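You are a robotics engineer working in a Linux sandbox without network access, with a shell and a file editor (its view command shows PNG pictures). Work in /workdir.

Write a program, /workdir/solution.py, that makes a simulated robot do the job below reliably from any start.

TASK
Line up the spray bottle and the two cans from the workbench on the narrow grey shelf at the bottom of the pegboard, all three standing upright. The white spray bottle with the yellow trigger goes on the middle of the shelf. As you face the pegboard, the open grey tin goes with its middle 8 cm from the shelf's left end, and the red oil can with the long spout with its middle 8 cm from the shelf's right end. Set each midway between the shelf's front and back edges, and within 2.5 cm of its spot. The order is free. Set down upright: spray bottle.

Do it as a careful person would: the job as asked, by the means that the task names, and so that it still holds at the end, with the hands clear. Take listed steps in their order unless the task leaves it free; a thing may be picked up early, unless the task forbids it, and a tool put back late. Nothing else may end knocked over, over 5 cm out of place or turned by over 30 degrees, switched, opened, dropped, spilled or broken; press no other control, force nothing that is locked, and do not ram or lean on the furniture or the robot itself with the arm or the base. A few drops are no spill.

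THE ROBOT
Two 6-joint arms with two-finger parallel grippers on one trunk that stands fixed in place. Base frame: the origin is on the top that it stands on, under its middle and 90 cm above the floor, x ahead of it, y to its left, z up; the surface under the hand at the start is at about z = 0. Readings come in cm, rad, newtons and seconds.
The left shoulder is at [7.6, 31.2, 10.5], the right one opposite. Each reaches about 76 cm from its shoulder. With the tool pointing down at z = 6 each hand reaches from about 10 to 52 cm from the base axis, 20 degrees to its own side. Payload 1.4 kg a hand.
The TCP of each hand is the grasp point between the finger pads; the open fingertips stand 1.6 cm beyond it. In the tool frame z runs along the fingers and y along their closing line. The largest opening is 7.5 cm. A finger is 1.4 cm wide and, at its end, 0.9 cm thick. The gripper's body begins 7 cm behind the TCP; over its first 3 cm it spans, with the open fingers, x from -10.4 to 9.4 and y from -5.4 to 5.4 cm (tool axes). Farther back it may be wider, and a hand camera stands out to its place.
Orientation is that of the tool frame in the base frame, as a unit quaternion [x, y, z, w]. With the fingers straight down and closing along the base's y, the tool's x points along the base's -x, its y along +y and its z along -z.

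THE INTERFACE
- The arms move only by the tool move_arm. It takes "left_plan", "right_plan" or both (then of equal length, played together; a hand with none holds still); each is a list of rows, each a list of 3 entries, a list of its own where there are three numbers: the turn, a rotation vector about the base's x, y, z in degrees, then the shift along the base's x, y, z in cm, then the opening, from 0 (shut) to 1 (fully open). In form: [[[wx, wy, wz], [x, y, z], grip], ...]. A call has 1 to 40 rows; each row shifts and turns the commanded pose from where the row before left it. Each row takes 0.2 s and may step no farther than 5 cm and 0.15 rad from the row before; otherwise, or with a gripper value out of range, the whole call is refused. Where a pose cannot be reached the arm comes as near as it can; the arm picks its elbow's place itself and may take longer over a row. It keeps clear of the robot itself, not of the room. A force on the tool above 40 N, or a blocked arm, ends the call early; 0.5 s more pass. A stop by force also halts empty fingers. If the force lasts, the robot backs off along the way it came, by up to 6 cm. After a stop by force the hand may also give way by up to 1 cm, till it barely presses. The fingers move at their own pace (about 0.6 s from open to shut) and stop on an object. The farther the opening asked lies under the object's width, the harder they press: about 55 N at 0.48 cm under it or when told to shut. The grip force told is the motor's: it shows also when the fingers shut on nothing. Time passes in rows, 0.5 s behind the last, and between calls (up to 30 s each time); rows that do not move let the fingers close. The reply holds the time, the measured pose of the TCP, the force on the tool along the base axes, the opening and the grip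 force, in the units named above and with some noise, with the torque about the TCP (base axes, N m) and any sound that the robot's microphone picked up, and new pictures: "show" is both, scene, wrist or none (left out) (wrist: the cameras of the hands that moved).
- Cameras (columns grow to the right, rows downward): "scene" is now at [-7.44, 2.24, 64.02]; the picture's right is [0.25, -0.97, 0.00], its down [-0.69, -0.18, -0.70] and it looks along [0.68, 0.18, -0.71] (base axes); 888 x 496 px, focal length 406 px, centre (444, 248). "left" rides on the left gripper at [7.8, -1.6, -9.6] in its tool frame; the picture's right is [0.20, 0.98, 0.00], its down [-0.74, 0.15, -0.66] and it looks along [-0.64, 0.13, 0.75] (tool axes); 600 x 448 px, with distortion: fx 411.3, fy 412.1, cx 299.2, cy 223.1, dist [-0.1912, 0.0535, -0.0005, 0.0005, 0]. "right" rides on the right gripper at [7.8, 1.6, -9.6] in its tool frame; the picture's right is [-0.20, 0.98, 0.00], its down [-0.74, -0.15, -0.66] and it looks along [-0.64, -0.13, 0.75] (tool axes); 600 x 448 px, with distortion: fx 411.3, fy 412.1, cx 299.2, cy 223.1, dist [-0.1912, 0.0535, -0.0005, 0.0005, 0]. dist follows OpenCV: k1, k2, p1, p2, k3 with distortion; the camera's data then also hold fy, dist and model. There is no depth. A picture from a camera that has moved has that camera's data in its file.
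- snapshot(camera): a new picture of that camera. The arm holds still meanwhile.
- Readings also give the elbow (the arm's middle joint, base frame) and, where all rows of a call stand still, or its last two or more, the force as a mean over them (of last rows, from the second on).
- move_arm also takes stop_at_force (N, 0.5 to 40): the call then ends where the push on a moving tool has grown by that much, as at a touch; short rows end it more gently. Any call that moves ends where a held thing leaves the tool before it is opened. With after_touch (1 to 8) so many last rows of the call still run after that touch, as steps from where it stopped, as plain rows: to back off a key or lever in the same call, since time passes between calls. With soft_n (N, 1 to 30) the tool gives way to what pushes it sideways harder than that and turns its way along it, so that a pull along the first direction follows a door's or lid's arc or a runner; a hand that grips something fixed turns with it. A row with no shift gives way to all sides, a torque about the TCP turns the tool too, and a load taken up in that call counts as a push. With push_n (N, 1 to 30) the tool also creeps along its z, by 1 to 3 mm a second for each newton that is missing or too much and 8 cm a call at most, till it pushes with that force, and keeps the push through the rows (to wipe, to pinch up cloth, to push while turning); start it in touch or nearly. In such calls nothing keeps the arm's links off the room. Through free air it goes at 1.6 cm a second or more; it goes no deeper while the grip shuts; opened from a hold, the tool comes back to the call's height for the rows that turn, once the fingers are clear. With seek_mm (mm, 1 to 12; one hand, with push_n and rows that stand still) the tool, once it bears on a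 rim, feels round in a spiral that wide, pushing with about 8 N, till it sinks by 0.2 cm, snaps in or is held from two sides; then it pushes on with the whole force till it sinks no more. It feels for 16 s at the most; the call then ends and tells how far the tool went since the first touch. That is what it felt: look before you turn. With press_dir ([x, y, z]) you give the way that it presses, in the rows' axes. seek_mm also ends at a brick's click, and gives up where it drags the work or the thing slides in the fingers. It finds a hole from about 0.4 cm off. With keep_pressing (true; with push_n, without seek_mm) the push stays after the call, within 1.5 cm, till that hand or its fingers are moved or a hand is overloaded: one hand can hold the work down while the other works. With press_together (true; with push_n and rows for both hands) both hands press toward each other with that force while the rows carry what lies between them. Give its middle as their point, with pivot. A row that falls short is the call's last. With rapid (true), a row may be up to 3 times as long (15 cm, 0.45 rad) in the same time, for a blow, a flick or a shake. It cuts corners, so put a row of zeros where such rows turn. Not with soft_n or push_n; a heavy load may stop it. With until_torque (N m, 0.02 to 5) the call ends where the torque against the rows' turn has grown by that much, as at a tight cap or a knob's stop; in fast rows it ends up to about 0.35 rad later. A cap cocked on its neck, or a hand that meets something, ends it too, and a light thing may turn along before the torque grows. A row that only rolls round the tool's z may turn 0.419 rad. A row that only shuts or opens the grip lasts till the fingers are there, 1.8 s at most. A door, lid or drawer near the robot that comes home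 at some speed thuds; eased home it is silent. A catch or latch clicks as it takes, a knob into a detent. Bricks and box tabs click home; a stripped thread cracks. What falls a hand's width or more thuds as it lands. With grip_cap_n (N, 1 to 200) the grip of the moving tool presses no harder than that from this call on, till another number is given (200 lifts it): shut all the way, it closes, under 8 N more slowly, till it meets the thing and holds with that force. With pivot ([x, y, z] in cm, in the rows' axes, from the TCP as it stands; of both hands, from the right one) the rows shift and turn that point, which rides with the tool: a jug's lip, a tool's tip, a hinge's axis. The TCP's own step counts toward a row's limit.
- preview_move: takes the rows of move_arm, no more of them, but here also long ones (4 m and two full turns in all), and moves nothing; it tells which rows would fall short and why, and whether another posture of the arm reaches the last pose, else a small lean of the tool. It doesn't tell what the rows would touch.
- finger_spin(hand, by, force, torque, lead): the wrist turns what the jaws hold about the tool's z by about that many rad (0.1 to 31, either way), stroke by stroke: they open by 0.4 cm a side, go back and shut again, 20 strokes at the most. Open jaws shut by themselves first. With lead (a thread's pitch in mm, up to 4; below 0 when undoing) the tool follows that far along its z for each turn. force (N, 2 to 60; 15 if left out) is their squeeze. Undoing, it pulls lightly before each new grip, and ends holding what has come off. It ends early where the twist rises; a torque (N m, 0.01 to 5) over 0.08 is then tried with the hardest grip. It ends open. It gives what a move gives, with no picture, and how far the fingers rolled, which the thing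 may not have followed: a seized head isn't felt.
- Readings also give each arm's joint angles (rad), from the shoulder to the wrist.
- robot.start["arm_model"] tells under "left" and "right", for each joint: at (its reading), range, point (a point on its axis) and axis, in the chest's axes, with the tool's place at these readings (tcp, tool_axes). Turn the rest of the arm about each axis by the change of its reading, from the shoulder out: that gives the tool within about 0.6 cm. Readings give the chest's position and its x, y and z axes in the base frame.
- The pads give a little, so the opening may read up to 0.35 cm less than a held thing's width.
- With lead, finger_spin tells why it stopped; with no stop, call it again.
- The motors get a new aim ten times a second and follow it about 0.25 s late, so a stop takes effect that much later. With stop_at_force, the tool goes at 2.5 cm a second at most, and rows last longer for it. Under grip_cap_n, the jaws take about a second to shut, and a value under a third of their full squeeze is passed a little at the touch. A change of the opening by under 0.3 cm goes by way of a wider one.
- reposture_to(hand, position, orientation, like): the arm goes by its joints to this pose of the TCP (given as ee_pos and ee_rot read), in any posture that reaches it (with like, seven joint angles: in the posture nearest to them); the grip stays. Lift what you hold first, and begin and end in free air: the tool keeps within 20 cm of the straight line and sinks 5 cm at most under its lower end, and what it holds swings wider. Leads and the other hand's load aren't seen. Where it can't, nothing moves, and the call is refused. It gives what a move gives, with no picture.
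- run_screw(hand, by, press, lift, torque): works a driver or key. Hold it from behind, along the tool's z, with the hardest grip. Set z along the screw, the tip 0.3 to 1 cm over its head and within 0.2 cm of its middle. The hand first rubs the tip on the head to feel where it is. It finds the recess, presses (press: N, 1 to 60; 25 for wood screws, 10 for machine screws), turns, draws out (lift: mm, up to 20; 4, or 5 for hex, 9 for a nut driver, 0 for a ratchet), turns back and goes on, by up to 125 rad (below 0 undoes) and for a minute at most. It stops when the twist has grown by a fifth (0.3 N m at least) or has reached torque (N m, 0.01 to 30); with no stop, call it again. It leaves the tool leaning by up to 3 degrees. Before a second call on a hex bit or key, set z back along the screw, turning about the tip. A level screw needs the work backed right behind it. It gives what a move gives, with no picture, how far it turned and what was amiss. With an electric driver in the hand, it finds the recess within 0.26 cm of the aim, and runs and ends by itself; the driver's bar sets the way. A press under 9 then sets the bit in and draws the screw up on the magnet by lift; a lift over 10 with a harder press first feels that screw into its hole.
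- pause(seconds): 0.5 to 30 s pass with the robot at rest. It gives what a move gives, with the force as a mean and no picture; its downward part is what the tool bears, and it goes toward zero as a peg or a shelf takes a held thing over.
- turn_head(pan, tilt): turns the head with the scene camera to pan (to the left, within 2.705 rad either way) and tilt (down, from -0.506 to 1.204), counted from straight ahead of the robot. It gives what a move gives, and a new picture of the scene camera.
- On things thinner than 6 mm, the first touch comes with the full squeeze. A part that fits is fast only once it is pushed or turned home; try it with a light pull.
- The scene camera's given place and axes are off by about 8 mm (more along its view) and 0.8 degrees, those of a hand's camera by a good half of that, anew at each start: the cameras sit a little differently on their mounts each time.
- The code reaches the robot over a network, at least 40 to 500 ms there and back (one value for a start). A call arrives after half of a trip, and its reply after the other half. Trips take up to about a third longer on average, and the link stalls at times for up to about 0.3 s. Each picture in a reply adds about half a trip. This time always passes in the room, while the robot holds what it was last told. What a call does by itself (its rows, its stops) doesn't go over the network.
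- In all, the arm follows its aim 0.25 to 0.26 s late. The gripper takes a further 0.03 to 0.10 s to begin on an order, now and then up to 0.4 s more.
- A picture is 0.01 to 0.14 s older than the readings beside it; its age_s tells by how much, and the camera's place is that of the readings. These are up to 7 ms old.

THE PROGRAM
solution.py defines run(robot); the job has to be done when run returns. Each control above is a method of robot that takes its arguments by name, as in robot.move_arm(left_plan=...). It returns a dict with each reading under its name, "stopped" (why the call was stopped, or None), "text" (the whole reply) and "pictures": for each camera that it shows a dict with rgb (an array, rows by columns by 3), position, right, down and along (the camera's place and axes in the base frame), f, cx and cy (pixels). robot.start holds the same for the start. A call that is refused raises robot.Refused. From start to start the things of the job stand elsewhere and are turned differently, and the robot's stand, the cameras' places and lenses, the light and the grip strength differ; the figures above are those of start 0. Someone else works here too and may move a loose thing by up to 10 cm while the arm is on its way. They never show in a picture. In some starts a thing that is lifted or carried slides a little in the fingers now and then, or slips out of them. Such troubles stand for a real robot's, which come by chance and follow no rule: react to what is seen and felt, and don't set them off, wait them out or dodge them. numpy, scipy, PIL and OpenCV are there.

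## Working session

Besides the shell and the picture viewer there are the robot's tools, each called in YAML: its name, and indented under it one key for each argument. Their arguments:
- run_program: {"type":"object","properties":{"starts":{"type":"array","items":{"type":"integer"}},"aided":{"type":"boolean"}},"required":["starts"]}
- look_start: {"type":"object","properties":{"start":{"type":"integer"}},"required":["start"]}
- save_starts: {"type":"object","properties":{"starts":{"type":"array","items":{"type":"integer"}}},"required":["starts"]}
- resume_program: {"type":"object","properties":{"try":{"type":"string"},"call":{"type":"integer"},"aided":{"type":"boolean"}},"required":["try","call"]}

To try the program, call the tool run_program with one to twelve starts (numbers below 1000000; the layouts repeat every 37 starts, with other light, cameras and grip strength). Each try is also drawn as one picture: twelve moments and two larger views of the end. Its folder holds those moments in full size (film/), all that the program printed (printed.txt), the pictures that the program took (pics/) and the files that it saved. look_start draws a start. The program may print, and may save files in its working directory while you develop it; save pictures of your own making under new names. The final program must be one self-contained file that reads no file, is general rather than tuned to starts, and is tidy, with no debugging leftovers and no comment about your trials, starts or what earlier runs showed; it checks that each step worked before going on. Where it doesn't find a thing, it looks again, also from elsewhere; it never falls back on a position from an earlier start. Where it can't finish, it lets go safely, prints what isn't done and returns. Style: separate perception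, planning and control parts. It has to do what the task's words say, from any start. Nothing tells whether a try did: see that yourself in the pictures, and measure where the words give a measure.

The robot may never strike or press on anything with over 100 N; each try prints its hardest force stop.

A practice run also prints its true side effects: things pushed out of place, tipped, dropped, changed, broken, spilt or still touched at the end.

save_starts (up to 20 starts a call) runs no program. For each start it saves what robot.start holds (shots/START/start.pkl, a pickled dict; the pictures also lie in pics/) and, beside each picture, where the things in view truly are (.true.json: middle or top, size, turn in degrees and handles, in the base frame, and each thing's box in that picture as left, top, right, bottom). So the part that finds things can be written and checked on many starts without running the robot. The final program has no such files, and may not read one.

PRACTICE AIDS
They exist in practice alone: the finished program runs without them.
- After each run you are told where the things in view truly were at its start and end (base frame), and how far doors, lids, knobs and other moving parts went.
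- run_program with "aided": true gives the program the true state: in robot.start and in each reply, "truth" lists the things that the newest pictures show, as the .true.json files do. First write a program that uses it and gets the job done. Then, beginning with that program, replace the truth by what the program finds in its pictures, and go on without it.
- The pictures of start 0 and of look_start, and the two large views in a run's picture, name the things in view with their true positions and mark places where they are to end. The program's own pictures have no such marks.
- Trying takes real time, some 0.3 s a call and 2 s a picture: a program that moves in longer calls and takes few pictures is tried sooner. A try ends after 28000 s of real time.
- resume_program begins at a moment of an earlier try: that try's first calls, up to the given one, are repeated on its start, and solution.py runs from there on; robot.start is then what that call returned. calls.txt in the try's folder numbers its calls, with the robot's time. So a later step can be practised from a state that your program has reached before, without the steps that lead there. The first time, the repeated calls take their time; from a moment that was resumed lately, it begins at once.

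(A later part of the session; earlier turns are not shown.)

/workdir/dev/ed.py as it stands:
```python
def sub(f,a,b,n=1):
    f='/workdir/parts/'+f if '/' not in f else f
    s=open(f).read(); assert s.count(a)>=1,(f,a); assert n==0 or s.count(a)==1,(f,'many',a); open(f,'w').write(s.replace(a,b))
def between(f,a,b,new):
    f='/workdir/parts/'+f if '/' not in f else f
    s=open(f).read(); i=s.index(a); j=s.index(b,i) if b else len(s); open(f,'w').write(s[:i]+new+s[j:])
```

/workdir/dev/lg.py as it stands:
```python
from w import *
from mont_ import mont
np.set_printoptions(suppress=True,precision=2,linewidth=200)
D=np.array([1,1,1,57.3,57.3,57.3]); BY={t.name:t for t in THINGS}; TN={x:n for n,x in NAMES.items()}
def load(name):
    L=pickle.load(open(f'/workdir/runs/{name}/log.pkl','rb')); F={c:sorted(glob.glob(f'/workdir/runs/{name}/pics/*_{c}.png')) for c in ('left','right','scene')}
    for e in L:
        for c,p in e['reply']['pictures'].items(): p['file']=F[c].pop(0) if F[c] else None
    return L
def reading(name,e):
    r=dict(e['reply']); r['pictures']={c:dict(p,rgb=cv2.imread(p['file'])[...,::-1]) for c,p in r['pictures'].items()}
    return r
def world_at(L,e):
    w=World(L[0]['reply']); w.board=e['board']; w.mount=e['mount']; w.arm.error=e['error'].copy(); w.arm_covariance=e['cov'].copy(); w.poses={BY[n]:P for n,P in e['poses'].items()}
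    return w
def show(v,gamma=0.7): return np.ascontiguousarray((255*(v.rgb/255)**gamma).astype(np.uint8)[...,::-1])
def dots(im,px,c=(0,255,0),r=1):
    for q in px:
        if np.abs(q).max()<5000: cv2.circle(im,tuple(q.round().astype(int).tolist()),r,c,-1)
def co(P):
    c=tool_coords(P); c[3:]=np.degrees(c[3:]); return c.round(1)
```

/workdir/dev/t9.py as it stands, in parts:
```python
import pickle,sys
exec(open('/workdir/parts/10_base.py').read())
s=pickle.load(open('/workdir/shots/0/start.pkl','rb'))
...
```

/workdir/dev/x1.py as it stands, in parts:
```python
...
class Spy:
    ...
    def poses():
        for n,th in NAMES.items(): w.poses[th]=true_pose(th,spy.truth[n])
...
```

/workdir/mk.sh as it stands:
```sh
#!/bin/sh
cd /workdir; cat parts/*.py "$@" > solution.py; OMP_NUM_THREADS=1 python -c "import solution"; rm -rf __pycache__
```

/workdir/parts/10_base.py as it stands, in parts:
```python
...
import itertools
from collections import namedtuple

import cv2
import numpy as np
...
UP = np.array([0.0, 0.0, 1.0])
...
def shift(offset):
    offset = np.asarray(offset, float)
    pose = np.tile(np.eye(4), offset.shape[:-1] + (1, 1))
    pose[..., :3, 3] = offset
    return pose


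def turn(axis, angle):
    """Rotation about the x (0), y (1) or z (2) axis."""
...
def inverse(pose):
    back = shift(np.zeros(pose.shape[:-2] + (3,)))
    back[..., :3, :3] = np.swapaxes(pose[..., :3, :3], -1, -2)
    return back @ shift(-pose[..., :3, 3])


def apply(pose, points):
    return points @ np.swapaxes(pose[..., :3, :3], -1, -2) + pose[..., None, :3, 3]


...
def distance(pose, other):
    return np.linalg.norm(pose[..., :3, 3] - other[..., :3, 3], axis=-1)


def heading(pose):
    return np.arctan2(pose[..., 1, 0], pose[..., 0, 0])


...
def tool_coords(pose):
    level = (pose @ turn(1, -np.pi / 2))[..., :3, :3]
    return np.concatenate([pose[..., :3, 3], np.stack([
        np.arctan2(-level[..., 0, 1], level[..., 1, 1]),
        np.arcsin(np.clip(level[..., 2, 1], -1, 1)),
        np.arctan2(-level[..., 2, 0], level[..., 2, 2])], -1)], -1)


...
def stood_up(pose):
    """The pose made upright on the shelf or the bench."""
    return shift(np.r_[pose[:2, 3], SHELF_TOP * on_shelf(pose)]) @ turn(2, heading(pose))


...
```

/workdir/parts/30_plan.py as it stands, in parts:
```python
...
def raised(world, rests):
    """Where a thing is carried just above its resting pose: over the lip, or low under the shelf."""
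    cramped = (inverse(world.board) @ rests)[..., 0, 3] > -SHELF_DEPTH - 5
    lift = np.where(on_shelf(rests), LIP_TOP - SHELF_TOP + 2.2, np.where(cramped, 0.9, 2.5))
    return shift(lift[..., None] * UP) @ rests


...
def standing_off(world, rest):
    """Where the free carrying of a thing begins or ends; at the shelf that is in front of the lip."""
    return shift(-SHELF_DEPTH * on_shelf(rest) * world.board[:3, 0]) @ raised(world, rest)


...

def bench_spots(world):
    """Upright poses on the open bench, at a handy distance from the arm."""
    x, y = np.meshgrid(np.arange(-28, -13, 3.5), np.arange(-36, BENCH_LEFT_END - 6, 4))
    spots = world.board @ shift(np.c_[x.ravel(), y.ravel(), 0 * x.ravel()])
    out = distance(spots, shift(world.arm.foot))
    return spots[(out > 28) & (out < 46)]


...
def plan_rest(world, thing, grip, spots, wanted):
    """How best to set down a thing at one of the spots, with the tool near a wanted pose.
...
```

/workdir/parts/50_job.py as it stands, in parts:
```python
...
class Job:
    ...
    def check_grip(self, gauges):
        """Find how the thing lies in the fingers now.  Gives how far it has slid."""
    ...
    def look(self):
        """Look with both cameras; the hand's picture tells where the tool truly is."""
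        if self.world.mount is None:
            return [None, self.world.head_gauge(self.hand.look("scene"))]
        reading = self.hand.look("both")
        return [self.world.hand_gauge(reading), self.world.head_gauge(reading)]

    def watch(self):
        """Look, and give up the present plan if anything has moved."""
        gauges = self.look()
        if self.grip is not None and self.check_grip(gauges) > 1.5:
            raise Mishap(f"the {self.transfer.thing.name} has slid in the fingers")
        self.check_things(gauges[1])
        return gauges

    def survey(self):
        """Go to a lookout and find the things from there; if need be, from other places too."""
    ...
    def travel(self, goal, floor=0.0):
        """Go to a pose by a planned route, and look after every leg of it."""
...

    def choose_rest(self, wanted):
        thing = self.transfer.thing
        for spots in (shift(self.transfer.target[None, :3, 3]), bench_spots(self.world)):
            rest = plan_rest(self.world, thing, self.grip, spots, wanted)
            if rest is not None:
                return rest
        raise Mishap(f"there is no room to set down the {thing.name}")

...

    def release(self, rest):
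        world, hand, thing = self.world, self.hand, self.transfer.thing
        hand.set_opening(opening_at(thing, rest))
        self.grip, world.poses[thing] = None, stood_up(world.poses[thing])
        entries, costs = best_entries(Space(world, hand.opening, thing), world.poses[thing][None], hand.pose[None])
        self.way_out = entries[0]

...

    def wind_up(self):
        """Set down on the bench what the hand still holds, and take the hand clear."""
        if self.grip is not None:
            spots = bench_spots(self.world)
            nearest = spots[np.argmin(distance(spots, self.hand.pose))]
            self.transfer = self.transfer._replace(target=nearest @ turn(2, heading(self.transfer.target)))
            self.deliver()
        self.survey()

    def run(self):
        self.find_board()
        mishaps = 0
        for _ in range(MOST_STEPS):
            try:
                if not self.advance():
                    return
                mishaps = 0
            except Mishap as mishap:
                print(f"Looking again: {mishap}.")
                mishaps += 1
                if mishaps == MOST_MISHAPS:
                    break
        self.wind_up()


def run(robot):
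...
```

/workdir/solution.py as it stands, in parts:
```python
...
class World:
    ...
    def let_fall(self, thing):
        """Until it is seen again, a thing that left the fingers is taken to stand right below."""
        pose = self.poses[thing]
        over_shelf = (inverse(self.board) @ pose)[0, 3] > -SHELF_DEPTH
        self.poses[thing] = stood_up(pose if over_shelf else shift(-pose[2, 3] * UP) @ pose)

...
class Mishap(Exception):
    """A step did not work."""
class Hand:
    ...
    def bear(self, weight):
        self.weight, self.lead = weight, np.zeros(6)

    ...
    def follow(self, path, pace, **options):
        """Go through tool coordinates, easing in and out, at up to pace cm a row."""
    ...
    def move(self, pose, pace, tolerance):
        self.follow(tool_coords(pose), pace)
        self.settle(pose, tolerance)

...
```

```bash
cd /workdir; cat parts/20_see.py parts/22_fit.py
```

```text
# =============================================================================
# Perception
# =============================================================================

DIRECTIONS = unit(np.array([d for d in itertools.product((-1, 0, 1), repeat=3) if any(d)], float))


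def camera_pose(picture):
    axes = np.array([picture["right"], picture["down"], picture["along"]], float).T
    return rigid(Rotation.from_matrix(axes), picture["position"])


def sample(image, pixels):
    """Interpolated values of an image at an array of pixels."""
    flat = pixels.reshape(-1, 2).astype(np.float32)
    padded = np.resize(flat, (len(flat) // 1024 + 1, 1024, 2))
    values = cv2.remap(image, padded, None, cv2.INTER_LINEAR, borderMode=cv2.BORDER_REPLICATE)
    return values.reshape((-1,) + image.shape[2:])[:len(flat)].reshape(pixels.shape[:-1] + image.shape[2:])


class View:
    """A picture with the pose of its camera and a mask of what the robot leaves free."""

    def __init__(self, picture, pose):
        self.pose = pose
        self.rgb = np.asarray(picture["rgb"], np.float32)
        self.focal = np.array([picture["f"], picture.get("fy", picture["f"])], float)
        self.centre = np.array([picture["cx"], picture["cy"]], float)
        self.distortion = np.array(picture.get("dist", [0] * 5), float)
        self.free = np.zeros(self.rgb.shape[:2], np.float32)
        self.free[2:-2, 2:-2] = 1
        self.shade = np.log(cv2.GaussianBlur(self.rgb.mean(2), (0, 0), 0.7) + 8)

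    def project(self, points, pose=None):
        local = apply(inverse(self.pose if pose is None else pose), points)
        depth = np.maximum(local[..., 2], 0.2 * np.hypot(local[..., 0], local[..., 1]) + 1e-6)
        x, y = local[..., 0] / depth, local[..., 1] / depth
        if self.distortion.any():
            k1, k2, p1, p2, k3 = self.distortion
            r2 = x * x + y * y
            gain = 1 + r2 * (k1 + r2 * (k2 + r2 * k3)) + 2 * p1 * y + 2 * p2 * x
            x, y = x * gain + p2 * r2, y * gain + p1 * r2
        return np.stack([x, y], -1) * self.focal + self.centre

    def rays(self, pixels):
        """Directions through the pixels, in the camera's frame."""
        flat = cv2.undistortPointsIter(((pixels - self.centre) / self.focal).reshape(-1, 1, 2), np.eye(3),
                                       self.distortion, None, None, (cv2.TERM_CRITERIA_COUNT, 20, 0))
        return np.c_[flat[:, 0], np.ones(len(flat))]

    def hide(self, centres, radii, free=None):
        """Take the hull of some spheres out of the free mask, or out of a copy of it."""
        points = (centres[:, None] + np.reshape(radii, (-1, 1, 1)) * DIRECTIONS).reshape(-1, 3)
        local = apply(inverse(self.pose), points)
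        pixels = self.project(points[local[:, 2] > 0.45 * np.hypot(local[:, 0], local[:, 1])])
        if len(pixels):
            hull = cv2.convexHull(np.rint(pixels).astype(np.int32))
            cv2.fillConvexPoly(self.free if free is None else free, hull, 0)

    def shows(self, pixels):
        return sample(self.free, pixels) > 0.99


# ---- The pegboard's holes ------------------------------------------------------

def on_board(flat):
    return np.insert(np.asarray(flat, float), 0, 0, axis=-1)


def hit_board(rays, camera):
    """Where rays of a camera, posed in the board frame, meet the board's face."""
    rays = rays @ camera[:3, :3].T
    return camera[1:3, 3] - rays[:, 1:] * camera[0, 3] / rays[:, :1]


def find_holes(view, camera, half_width):
    """Pixels and places of the dark dots on the picture, flattened onto the board's face."""
    scale = 6.0
    places = np.stack(np.meshgrid(np.arange(-half_width, half_width, 1 / scale), np.arange(10, 82, 1 / scale)), -1)
    pixels = view.project(on_board(places), camera)
    shade = sample(view.shade, pixels)
    smooth = cv2.GaussianBlur(shade, (0, 0), 1.5)
    rows, columns = np.nonzero(((smooth == cv2.erode(smooth, np.ones((7, 7)))) & view.shows(pixels))[7:-7, 7:-7])
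    rows, columns = rows[:, None] + 7, columns[:, None] + 7
    angles = np.linspace(0, 2 * np.pi, 12, endpoint=False)
    around = rows + np.rint(6.5 * np.sin(angles)).astype(int), columns + np.rint(6.5 * np.cos(angles)).astype(int)
    ring = smooth[around]
    dot = ((ring.min(1) - smooth[rows, columns][:, 0] > 0.04) & (np.ptp(ring, axis=1) < 0.2)
           & view.shows(pixels[around]).all(1))
    down, across = np.mgrid[-4:5, -4:5].reshape(2, -1)
    patch = rows[dot] + down, columns[dot] + across
    weights = np.clip(np.median(ring[dot], axis=1, keepdims=True) - shade[patch] - 0.02, 1e-6, None)
    return (weights[..., None] * places[patch]).sum(1) / weights.sum(1, keepdims=True)


def number_holes(places):
    """The largest patch of dots that lie a pitch apart: their indices, and columns and rows."""
    tree, links = cKDTree(places), [[] for _ in places]
    for step in np.eye(2, dtype=int):
        misses, others = tree.query(places + HOLE_PITCH * step)
        for k in np.flatnonzero(misses < 0.7):
            links[k].append((others[k], step))
            links[others[k]].append((k, -step))
    left, best = set(range(len(places))), {}
    while len(left) > len(best):
        queue = [left.pop()]
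        patch = {queue[0]: np.zeros(2, int)}
        for k in queue:
            for other, step in links[k]:
                if other not in patch:
                    patch[other] = patch[k] + step
                    queue.append(other)
        left -= set(patch)
        best = max(best, patch, key=len)
    return list(best), np.array(list(best.values()))


def edge_evidence(view, camera, offsets):
    """How well the board's outline fits the picture if the camera is shifted by whole holes."""
    reach = np.abs(offsets).max(0)
    columns, rows = np.mgrid[-reach[0]:HOLE_COLUMNS + reach[0], -reach[1]:HOLE_ROWS + reach[1]]
    probes = np.array([[0, 0], [0.9, 0], [-0.9, 0], [0, 0.9], [0, -0.9]])
    pixels = view.project(on_board(FIRST_HOLE + HOLE_PITCH * np.stack([columns, rows], -1)[:, :, None] + probes), camera)
    shade, seen = sample(view.shade, pixels), view.shows(pixels).all(-1)
    depth = np.sort(shade[..., 1:] - shade[..., :1], axis=-1)[..., 1]
    votes = seen * (np.clip(depth / 0.12, 0, 1) - 0.35)
    return np.array([votes[column:column + HOLE_COLUMNS, row:row + HOLE_ROWS].sum()
                     for column, row in reach - offsets])


def register(view, camera, doubt):
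    """Correct a camera's pose in the board frame by the holes that it sees.

    Doubt is how far off it may be along the board, in y and z.  Gives the pose
    and its information matrix, or None if too few holes show.
    """
    places = find_holes(view, camera, 45 + 2 * doubt[0])
    if len(places) < 10:
        return None
    used, numbers = number_holes(places)
    if len(used) < 8 or np.ptp(numbers, axis=0).min() < 1:
        return None
    rays = view.rays(view.project(on_board(places), camera))
    numbers = numbers + np.rint(np.median((places[used] - FIRST_HOLE) / HOLE_PITCH - numbers, axis=0))
    step, leeway = np.zeros(6), np.array([10, 10, 10, 0.1, 0.1, 0.1])

    def misfit(step):
        misses = hit_board(rays[used], nudge(camera, step)) - FIRST_HOLE - HOLE_PITCH * numbers
        return np.r_[misses.ravel() / 0.07, step / leeway]

    for _ in range(3):
        fit = least_squares(misfit, step, loss="soft_l1", x_scale=leeway)
        step = fit.x
        counted = (hit_board(rays, nudge(camera, step)) - FIRST_HOLE) / HOLE_PITCH
        used = np.flatnonzero(HOLE_PITCH * np.linalg.norm(counted - np.rint(counted), axis=1) < 0.3)
        numbers = np.rint(counted[used])
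    if len(used) < max(8, 0.5 * len(places)):
        return None
    reach = np.ceil(3 * np.asarray(doubt) / HOLE_PITCH + np.abs(step[1:3]) / HOLE_PITCH).astype(int)
    offsets = np.mgrid[-reach[0]:reach[0] + 1, -reach[1]:reach[1] + 1].reshape(2, -1).T
    surprise = 0.5 * (((step[1:3] + HOLE_PITCH * offsets) / doubt) ** 2).sum(1)
    best = offsets[np.argmax(edge_evidence(view, nudge(camera, step), offsets) - surprise)]
    step[1:3] += HOLE_PITCH * best
    return nudge(camera, step), fit.jac.T @ fit.jac, len(used)


# ---- Outlines ------------------------------------------------------------------

COLOURS = ("red", "yellow", "white", "grey", "hollow", "steel", "dark")
Outline = namedtuple("Outline", "points normals depths colours weights length")
Fit = namedtuple("Fit", "pose quality seen")


def ramp(values, zero, one):
    return np.clip((values - zero) / (one - zero), 0, 1)


def board_white(view, camera):
    """The colour of the board between its holes, for a camera posed in the board frame."""
    columns, rows = np.mgrid[1:HOLE_COLUMNS - 2, 5:HOLE_ROWS - 2] + 0.5
    pixels = view.project(on_board(FIRST_HOLE + HOLE_PITCH * np.stack([columns, rows], -1)), camera)
    values = sample(view.rgb, pixels)[view.shows(pixels)]
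    if len(values) < 15:
        return None
    bright = values.mean(1)
    return np.median(values[(bright >= np.percentile(bright, 40)) & (values.max(1) < 254)], axis=0)


def colour_likeness(rgb, white, leeway):
    """How much each pixel looks like each of the COLOURS, from 0 to 1, with some leeway for the light."""
    red, green, blue = np.moveaxis(np.log((rgb + 8) / (white + 8)), -1, 0)
    light, warm, yellow = (red + green + blue) / 3, red - green, green - blue
    tint = np.abs(warm + yellow - 0.03) - 0.15 * leeway
    neutral, dim = ramp(tint, 0.24, 0.12), ramp(light - leeway, -0.05, -0.35)
    return np.stack([ramp(warm - yellow + 0.2 * leeway, 0.1, 0.4), ramp(yellow - warm + 0.3 * leeway, 0.2, 0.5),
                     neutral * ramp(light + leeway, -0.9, -0.4), neutral * dim * ramp(light, -1.9, -1.4),
                     neutral * dim, ramp(tint, 0.4, 0.2), ramp(light, -0.5, -0.9)], -1)


def outline(parts, pose, view, count=120):
    """Points of a shape, in its own frame, that lie on the borders of its colours in a view."""
    eye = apply(inverse(pose), view.pose[:3, 3])[0]
    parts = [part for part in parts if len(part.rings) > 1 or part.rings[0, 0, 2] < eye[2]]
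    parts.sort(key=lambda part: -np.linalg.norm(part.rings.mean((0, 1)) - eye))
    corners = [part.rings.reshape(-1, 3) for part in parts]
    ahead = unit(sum(unit(points - eye).mean(0) for points in corners))
    right = unit(np.cross(ahead, [0.01, 0.02, 1]))
    axes = np.c_[right, np.cross(ahead, right), ahead]

    def flatten(points):
        local = (points - eye) @ axes
        return (local[:, :2] / np.maximum(local[:, 2:], 0.2 * np.linalg.norm(local, axis=1, keepdims=True))
                ).astype(np.float32)

    # Paint the parts from back to front, as seen by a camera that faces the shape.
    rims = [points[cv2.convexHull(flatten(points), returnPoints=False)[:, 0]] for points in corners]
    hulls = [flatten(rim) for rim in rims]
    low, zoom = np.vstack(hulls).min(0), 480 / np.ptp(np.vstack(hulls), axis=0).max()
    canvas = np.full((500, 500), -1, np.int8)
    for part, hull in zip(parts, hulls):
        cv2.fillConvexPoly(canvas, np.rint(((hull - low) * zoom + 10) * 8).astype(np.int32),
                           COLOURS.index(part.colour), shift=3)
    spacing = sum(cv2.arcLength(hull, True) for hull in hulls) / (6 * count)
    rows = []
    for part, rim, hull in zip(parts, rims, hulls):
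        sides, colour = np.roll(hull, -1, axis=0) - hull, COLOURS.index(part.colour)
        way = np.r_[0, np.cumsum(np.linalg.norm(sides, axis=1))]
        stops = np.arange(min(spacing, way[-1]) / 2, way[-1], spacing)
        side = np.searchsorted(way, stops) - 1
        along = (np.roll(rim, -1, axis=0) - rim)[side]
        points = rim[side] + ((stops - way[side]) / np.diff(way)[side])[:, None] * along
        spots, outward = (flatten(points) - low) * zoom + 10, unit(sides[side][:, ::-1] * [1, -1])
        inside, outside = (canvas[tuple(np.rint(spots + step * outward).astype(int).clip(0, 499).T[::-1])]
                           for step in (-1.0, 3.0))
        depth = view.focal[0] * min(cv2.minAreaRect(hull)[1]) / 2
        rows.append(np.c_[points, along, np.tile([depth, colour], (len(points), 1))]
                    [(inside == colour) & (outside != colour)])
    rows = np.vstack(rows)

    # Keep an even sample of those in and around the picture.
    pixels = view.project(apply(pose, rows[:, :3]))
    near = np.flatnonzero((np.abs(pixels - view.centre) < view.centre + 40).all(1))
    kept = near[::max(1, len(near) // count)] if len(near) else np.arange(1)
    weights = np.where(rows[:, 7] < 2, 2.0, 1.0)
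    share = weights[near].sum() / weights.sum()
    rows, pixels, weights = rows[kept], pixels[kept], weights[kept]
    along = view.project(apply(pose, rows[:, :3] + 0.01 * rows[:, 3:6])) - pixels
    return Outline(rows[:, :3], unit(along[:, ::-1] * [1, -1]), rows[:, 6], rows[:, 7].astype(int),
                   share * weights / weights.sum(), len(near) * spacing * view.focal[0])


class Gauge:
    """Measures how well outlines lie on the edges of one view."""

    def __init__(self, view, white, leeway=0.0):
        self.view, self.white, self.leeway = view, white.astype(np.float32), leeway
        self.free, self.levels = view.free, {}

    def without(self, hulls):
        """A gauge that is blind behind the hulls of some sets of points."""
        gauge = copy.copy(self)
        gauge.free = self.free.copy()
        for points in hulls:
            self.view.hide(points, 0.25, gauge.free)
        return gauge

    def level(self, blur):
        if blur not in self.levels:
            rgb = cv2.GaussianBlur(self.view.rgb, (0, 0), 0.5 * blur)
            self.levels[blur] = rgb, colour_likeness(rgb, self.white, self.leeway)
        return self.levels[blur]

    def edges(self, shape, pixels, blur, gap):
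        """Contrast across the outline at the pixels, and how well the colour inside it suits."""
        rgb, likeness = self.level(blur)
        step = np.minimum(gap, np.maximum(shape.depths, 0.6))[:, None] * shape.normals
        inside, outside = sample(rgb, pixels - step), sample(rgb, pixels + gap * shape.normals)
        change = inside - outside
        grey = change.mean(-1, keepdims=True)
        contrast = np.linalg.norm(grey + 2.5 * (change - grey), axis=-1) / self.white.mean()
        deeper = pixels - np.minimum(blur + 1.0, shape.depths)[:, None] * shape.normals
        spots = np.rint(deeper).astype(int).clip(0, np.array(rgb.shape[1::-1]) - 1)
        return contrast, likeness[spots[..., 1], spots[..., 0], shape.colours]

    def shows(self, pixels):
        return sample(self.free, pixels) > 0.99

    def support(self, shape, poses, blur):
        """For each pose: the outline's weighted agreement with the picture, and the weight in sight."""
        pixels = self.view.project(apply(poses, shape.points))
        contrast, suits = self.edges(shape, pixels, blur, blur)
        seen = self.shows(pixels) * shape.weights
        return (seen * suits * contrast ** 2 / (contrast ** 2 + 0.012)).sum(-1), seen.sum(-1)

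    def matches(self, shape, pose, reach):
        """The best edge within reach of each outline point: its pixel and how far to trust it."""
        offsets = np.arange(-reach, reach + 0.01, 0.5)
        pixels = self.view.project(apply(pose, shape.points))
        contrast, suits = self.edges(shape, pixels + offsets[:, None, None] * shape.normals, 1.2, 0.8)
        strength = contrast * (suits + 0.05)
        peak = np.argmax(strength * np.exp(-0.5 * (offsets[:, None] / reach) ** 2), axis=0)
        near = np.abs(offsets[:, None] - offsets[peak]) <= 1.0
        mass = near * contrast ** 3 + 1e-9
        found = pixels + ((offsets[:, None] * mass).sum(0) / mass.sum(0))[:, None] * shape.normals
        best = strength[peak, np.arange(len(peak))]
        return found, self.shows(pixels) * self.shows(found) * best ** 2 / (best ** 2 + 0.005)


def merit(support, seen):
    return support - 0.4 * seen


def vary(anchor, steps):
    """Rigid motions by steps that are given in the anchor's frame."""
    motion = shift(steps[..., :3])
    motion[..., :3, :3] = Rotation.from_rotvec(steps[..., 3:]).as_matrix()
    return anchor @ motion @ inverse(anchor)


def judge(parts, pose, gauges):
    """How well a shape at a pose agrees with the views, and how much of it they show."""
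    support, seen = np.sum([gauge.support(outline(parts, pose, gauge.view), pose, 1.6)
                            for gauge in gauges], axis=0)
    return Fit(pose, support / max(seen, 1e-6), seen)


def fit_shape(parts, guess, gauges, spread, anchor=None):
    """Fit a shape whose pose is known to within a spread, given in the anchor's frame."""
    anchor, spread = guess if anchor is None else anchor, np.asarray(spread, float)
    rng = np.random.default_rng(0)
    free = np.flatnonzero(spread)
    basis = np.diag(spread)[free]

    def posed(values):
        return vary(anchor, values @ basis) @ guess

    # First close in by trying poses, on pictures that are blurred less and less.
    mean, scatter = np.zeros(len(free)), 1.4 * np.eye(len(free))
    for count in (1200, 500, 400, 300, 300):
        trials = mean + rng.normal(size=(count, len(free))) @ scatter
        poses, scores = posed(trials), -0.004 * (trials ** 2).sum(1)
        for gauge in gauges:
            shape = outline(parts, posed(mean), gauge.view, 70)
            sway = gauge.view.project(apply(poses[:40], shape.points)).std(0).mean()
            scores += merit(*gauge.support(shape, poses, next(b for b in (8, 5, 3, 1.6) if b < max(sway / 3, 2))))
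        best = trials[np.argsort(-scores)[:12]]
        mean = np.average(best, axis=0, weights=np.arange(12, 0, -1) ** 2)
        scatter = np.linalg.cholesky(np.cov(best.T).reshape(scatter.shape) + 0.06 * scatter.T @ scatter).T

    # Then pull the outline onto the nearest edges.
    for reach in (4.0, 3.0, 2.5, 2.0):
        poses = posed(mean + 0.01 * np.vstack([np.zeros(len(free)), np.eye(len(free))]))
        slopes, misses, trusts = [], [], []
        for gauge in gauges:
            shape = outline(parts, poses[0], gauge.view, 240)
            found, trust = gauge.matches(shape, poses[0], reach)
            off = ((found - gauge.view.project(apply(poses, shape.points))) * shape.normals).sum(-1)
            slopes.append((off[0] - off[1:]).T / 0.01)
            misses.append(off[0])
            # Errors of the model are shared by many points, so a view's weight is limited.
            trusts.append(trust * min(0.25, 8.0 / (trust.sum() + 1e-6)))
        slopes, misses, trusts = np.vstack(slopes), np.concatenate(misses), np.concatenate(trusts)
        step = np.zeros(len(free))
        for _ in range(5):
            weights = trusts / (1 + ((misses - slopes @ step) / (0.4 * reach)) ** 2)
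            step = np.linalg.solve(slopes.T * weights @ slopes + np.eye(len(free)),
                                   slopes.T * weights @ misses - mean)
        mean = mean + step
    return judge(parts, posed(mean), gauges)


def best_turn(parts, pose, gauges):
    """The pose turned about its upright axis so that the most of the parts' outline lies on edges."""
    def evidence(pose):
        shapes = [outline(parts, pose, gauge.view, 60) for gauge in gauges]
        return sum(np.sqrt(shape.length) * merit(*gauge.support(shape, pose, 1.6))
                   for gauge, shape in zip(gauges, shapes))

    return max(pose @ turn(2, deg(np.arange(0, 360, 6))), key=evidence)


def likely_places(parts, stances, places, gauge, count=3):
    """Of all stances at all places, a few distinct poses that suit a view best."""
    tiles = np.unique(np.floor(places[:, :2] / 15), axis=0, return_inverse=True)[1].ravel()
    poses, scores = [], []
    for tile in range(tiles.max() + 1):
        here = places[tiles == tile]
        for stance in stances:
            shape = outline(parts, shift(here.mean(0)) @ stance, gauge.view, 50)
            trials = shift(here) @ stance
            score = merit(*gauge.support(shape, trials, 3))
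            poses.append(trials[np.argsort(-score)[:5]])
            scores.append(-np.sort(-score)[:5])
    poses = np.concatenate(poses)[np.argsort(-np.concatenate(scores))]
    chosen = []
    while len(poses) and len(chosen) < count:
        chosen.append(poses[0])
        poses = poses[distance(poses, poses[0]) > 3]
    return chosen
```

```bash
cd /workdir/dev; cat spy.py sm.py ex.sh ed.py tin.py; ls ../runs
```

```text
# ---- dev: logging
import pickle, time, sys, traceback
_NAMES={'nut tin':TIN,'degreaser spray bottle':BOTTLE,'oil can':OIL_CAN}
_out=open('log.txt','w'); _log=[]; _S={'truth':{},'n':0,'job':None}
def _say(*a): print(*a,file=_out,flush=True)
def _co(P):
    c=tool_coords(P); c[3:]=np.degrees(c[3:]); return c.round(1)
def _where():
    f=sys._getframe(2); names=[]
    while f:
        if isinstance(f.f_locals.get('self'),Job): names.append(f.f_code.co_name+':%d'%f.f_lineno)
        f=f.f_back
    return '/'.join(n.split(':')[0] for n in names[::-1][1:])
def _note(r):
    for x in r.get('truth') or []: _S['truth'][x['name']]=dict(x,n=_S['n'])
class _Spy:
    def __init__(s,robot): s.r=robot; s.start=robot.start; s.Refused=robot.Refused; _note(robot.start); s.keep('start',{},robot.start,'')
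    def keep(s,name,k,r,tag):
        j=_S['job']; slim={a:b for a,b in r.items() if a not in('pictures','text')}
        slim['pictures']={c:{a:b for a,b in p.items() if a!='rgb'} for c,p in r.get('pictures',{}).items()}
        st={} if j is None else dict(command=j.hand.command,lead=j.hand.lead,weight=j.hand.weight,opening=j.hand.opening,error=j.world.arm.error.copy(),mount=j.world.mount,board=j.world.board,grip=j.grip,thing=j.transfer and j.transfer.thing.name,grasp=j.transfer and j.transfer.grasp,poses={t.name:P for t,P in j.world.poses.items()},cov=j.world.arm_covariance.copy())
        _log.append(dict(n=_S['n'],tag=tag,call=name,rows=len(k.get('left_plan',[])),reply=slim,truth=dict(_S['truth']),**st))
    def __getattr__(s,n):
        def f(**k):
            r=getattr(s.r,n)(**k); _S['n']+=1; _note(r); tag=_where(); s.keep(n,k,r,tag); j=_S['job']
            snd=[l for l in r['text'].split('\n') if 'sound' in l or 'heard' in l]
            P=j.world.tool(r)
            _say(_S['n'],'t%.0f'%r['t'],tag,'rows',len(k.get('left_plan',[])),k.get('show',''),_co(P),'w',r['left_grip_width'],'lead',np.degrees(j.hand.lead).round(1),'F',np.round(r['left_contact_force']),r['stopped'] or '',*snd)
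            return r
        return f
def _vs(th,P):
    t=_S['truth'].get([n for n,x in _NAMES.items() if x is th][0]); sh=_S['truth'].get('pegboard shelf'); b=_S['job'].world.board
    if t is None: return ''
    c=apply(P,np.array([-.8*(th is BOTTLE),0,th.height/2]))[0]
    off=0 if sh is None else np.r_[b[:2,3]-np.array(sh['top'][:2])-[5,0],0]
    return 'err %s tilt %.1f/%d yaw %.0f true %s%s'%((c-off-t['centre']).round(2),np.degrees(lean(P)),t['tilt'],np.degrees(wrap(heading(P)-deg(t['yaw']))),t['centre'],'' if t['n']==_S['n'] else ' OLD')
def _wrap(cls,name,show):
    old=getattr(cls,name)
    def new(self,*a,**k):
        t0=time.time(); r=old(self,*a,**k); s=show(self,a,r)
        if s: _say('     ',name,s,'%.1fs'%(time.time()-t0))
        return r
    setattr(cls,name,new)
_fit=lambda w,a,f:'%s q%.2f s%.2f %s'%(a[0].name[:3],f.quality,f.seen,_vs(a[0],f.pose))
_wrap(World,'sight',_fit); _wrap(World,'search',_fit)
_wrap(World,'sight_held',lambda w,a,f:_fit(w,a,f)+' ng%d grip %s'%(len(a[2]),(difference(inverse(f.pose)@w.tool(a[3]),_S['job'].transfer.grasp)*[1,1,1,57.3,57.3,57.3]).round(1)))
_wrap(World,'fit_standing',lambda w,a,f:_fit(w,a,f) if a[3]==0.4 and (f.quality<0.7 or f.seen<.5) else '')
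_wrap(World,'hand_gauge',lambda w,a,g:'holes %d doubt %s'%(w.holes,(w.tool_doubt(a[0])*[1,1,1,57.3,57.3,57.3]).round(1)))
_wrap(World,'calibrate_mount',lambda w,a,q:'q%.2f'%q)
_choose=choose_transfer
def choose_transfer(w,things):
    p=_choose(w,things)
    if p: _say('== transfer',p.thing.name,'cost %.0f'%p.cost,_co(w.poses[p.thing]@p.grasp),'->',_co(p.target@p.grasp))
    return p
_print=print
def print(*a,**k):
    _print(*a,**k)
    if not k: _say('!!',*a)
_init=Job.__init__
def _new_init(self,robot): _init(self,robot); _S['job']=self
Job.__init__=_new_init
_run=run
def run(robot):
    np.set_printoptions(suppress=True,precision=2,linewidth=200)
    try: _run(_Spy(robot))
    except Exception: _say(traceback.format_exc()); raise
    finally: pickle.dump(_log,open('log.pkl','wb'))
"""compact summary of runs"""
import sys,re,glob
from lg import *
for d in sorted(glob.glob(f'/workdir/runs/{sys.argv[1]}_start*'),key=lambda d:int(d.split('start')[1])):
    name=d.split('/')[-1]; txt=open(d+'/log.txt').read(); L=load(name); T=L[-1]['truth']; out=[]
    if 'pegboard shelf' in T:
        sh=np.array(T['pegboard shelf']['top'])
        for th in THINGS:
            t=T[TN[th]]; out.append('%s %s%s'%(th.name[:3],(np.array(t['centre'])-sh-[0,th.spot,th.height/2]).round(1)+0,' TILT %d'%t['tilt'] if t['tilt']>1 else ''))
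    print('#',name,'t%.0f'%L[-1]['reply']['t'],'n',len(L),*out)
    n=0; seq=[]
    for l in txt.split('\n'):
        m=re.match(r'(\d+) t',l)
        if m: n=int(m[1])
        if l.startswith('=='): 
            v=re.findall(r'\[(.*?)\]',l); a=v[0].split(); b=v[1].split(); seq.append('%d:%s z%.0f p%.0f%s'%(n,l[12:15],float(a[2]),float(a[5]),'' if float(b[2])>26 else ' STG'))
        if l.startswith('!!'): seq.append('[%d %s]'%(n,l[3:].replace('Looking again: the ','')[:42]))
        if m and re.search('sound|heard',l): seq.append('<%d %s>'%(n,l[l.index('F ['):][14:60]))
        if 'Traceback' in l: seq.append(txt[-300:])
    print('   ',*seq)
#!/bin/sh
# ex.sh RUN FROM TO : compact excerpt
awk -v a=$2 -v b=$3 '/^[0-9]+ t/{n=$1} n>=a&&n<=b' /workdir/runs/$1/log.txt | grep -v "hand_gauge\|fit_standing\|search" | sed 's/survey/sv/;s/travel/tr/;s/deliver/dl/;s/lead \[[^]]*\]//;s/  */ /g;s/ [0-9.]*s$//;s/sight_held/H/' | awk '/rows 1 (both|wrist|scene)/{printf "%s ",$1; next} /rows 3 \[/&&!/stopped/{next} {print}' | cut -c1-150
def sub(f,a,b,n=1):
    f='/workdir/parts/'+f if '/' not in f else f
    s=open(f).read(); assert s.count(a)>=1,(f,a); assert n==0 or s.count(a)==1,(f,'many',a); open(f,'w').write(s.replace(a,b))
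def between(f,a,b,new):
    f='/workdir/parts/'+f if '/' not in f else f
    s=open(f).read(); i=s.index(a); j=s.index(b,i) if b else len(s); open(f,'w').write(s[:i]+new+s[j:])
from lg import *
for d in sorted(sum((glob.glob('/workdir/runs/%s_start*'%p) for p in sys.argv[1:]),[])):
    name=d.split('/')[-1]; L=load(name); seq=[]
    for e in L[1:]+[dict(grip=None)]:
        if e['grip'] is not None and e['thing']==TIN.name:
            if not seq: c=co(e['grasp']); head='%s p%.0f z%.1f F%.0f'%(name,c[5],c[2],e['reply']['left_grasp_force'])
            if 'left' in e['reply']['pictures']: seq.append('%.2f/%d'%(e['reply']['left_grip_width'],e['truth']['nut tin']['tilt']))
            elif not seq: seq.append('')
        elif seq: print(head,*seq[:10]); seq=[]
003_start0
004_start3
005_start0
006_start1
006_start2
006_start4
006_start5
006_start6
006_start7
006_start8
006_start9
007_start13
007_start5
008_start13
009_start13
010_start0
010_start10
010_start14
010_start16
010_start22
010_start3
010_start34
010_start7
011_start0
012_start0
013_start12
013_start14
013_start28
013_start3
013_start34
013_start6
014_start0
014_start13
```

```bash
cd /workdir/dev; cat > /tmp/e.py <<'EOF'
from ed import *
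between('50_job.py','    def choose_rest(self, wanted):','    def release(self, rest):','''    def choose_rest(self, choices, wanted):
        """How to set down the held thing, at the first choice of spots where that can be done."""
        thing = self.transfer.thing
        for spots in choices:
            rest = plan_rest(self.world, thing, self.grip, spots, wanted)
            if rest is not None:
                return rest
        raise Mishap(f"the {thing.name} cannot be set down there as it is held")

    def deliver(self):
        """Carry the held thing to its place, or else to the bench, set it down and let go."""
        world, hand, (_, thing, grasp, _, target) = self.world, self.hand, self.transfer
        self.check_grip(self.look())
        rest = self.choose_rest([spot_under(target), bench_spots(world)], target @ grasp)
        spot = spot_under(rest)
        self.travel(standing_off(world, rest) @ self.grip)
        self.watch()
        for stage in (standing_off, raised, hovering):
            for _ in range(4):
                if distance(stage(world, rest), world.poses[thing]) < (0.3 if stage is hovering else 0.7):
                    break
                rest = self.choose_rest([spot], rest @ self.grip)
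                hand.move(stage(world, rest) @ self.grip, 0.6, 0.2)
                self.check_grip(self.look())
            self.way_out = None if stage is standing_off else raised(world, rest) @ self.grip
        hand.follow(tool_coords(rest @ self.grip), 0.4)
        hand.bear(0.0)
        hand.follow(tool_coords(shift(-0.3 * UP) @ rest @ self.grip), 0.4)
        self.check_grip(self.look())
        foot = thing.parts[0].rings[0]
        if (apply(world.poses[thing], foot) - apply(rest, foot))[:, 2].max() > 0.9:
            hand.bear(thing.weight)
            raise Mishap(f"the {thing.name} has not come down flat")
        self.release(rest)

    def lower_in_place(self):
        """As a last resort, lower the held thing straight down till it bears, and let go."""
        thing = self.transfer.thing
        lowest = apply(self.hand.pose @ inverse(self.grip), thing.points)[:, 2].min()
        self.world.let_fall(thing)
        rest = self.world.poses[thing]
        with suppress(Mishap):
            self.hand.follow(tool_coords(shift((rest[2, 3] - lowest) * UP) @ self.hand.pose), 0.5,
                             stop_at_force=20)
        self.hand.bear(0.0)
        self.release(rest)

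''')
between('50_job.py','    def wind_up(self):','    def run(self):','''    def wind_up(self):
        """Set down on the bench what the hand still holds, and take the hand clear."""
        if self.grip is not None:
            spots = bench_spots(self.world)
            nearest = spots[np.argmin(distance(spots, self.hand.pose))]
            self.transfer = self.transfer._replace(target=nearest @ turn(2, heading(self.transfer.target)))
            with suppress(Mishap):
                self.deliver()
        if self.grip is not None:
            self.lower_in_place()
        self.survey()

''')
sub('10_base.py','from collections import namedtuple\n','from collections import namedtuple\nfrom contextlib import suppress\n')
sub('30_plan.py','def bench_spots(world):','''def spot_under(pose):
    """The place on the shelf or the bench where a thing stands, as a choice of one spot."""
    return shift(stood_up(pose)[None, :3, 3])


def bench_spots(world):''')
EOF
python /tmp/e.py; cd ..; ./mk.sh dev/spy.py; grep -n "spot_under" solution.py
```

```text
Traceback (most recent call last):
  File "/tmp/e.py", line 1, in <module>
    from ed import *
ModuleNotFoundError: No module named 'ed'
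```

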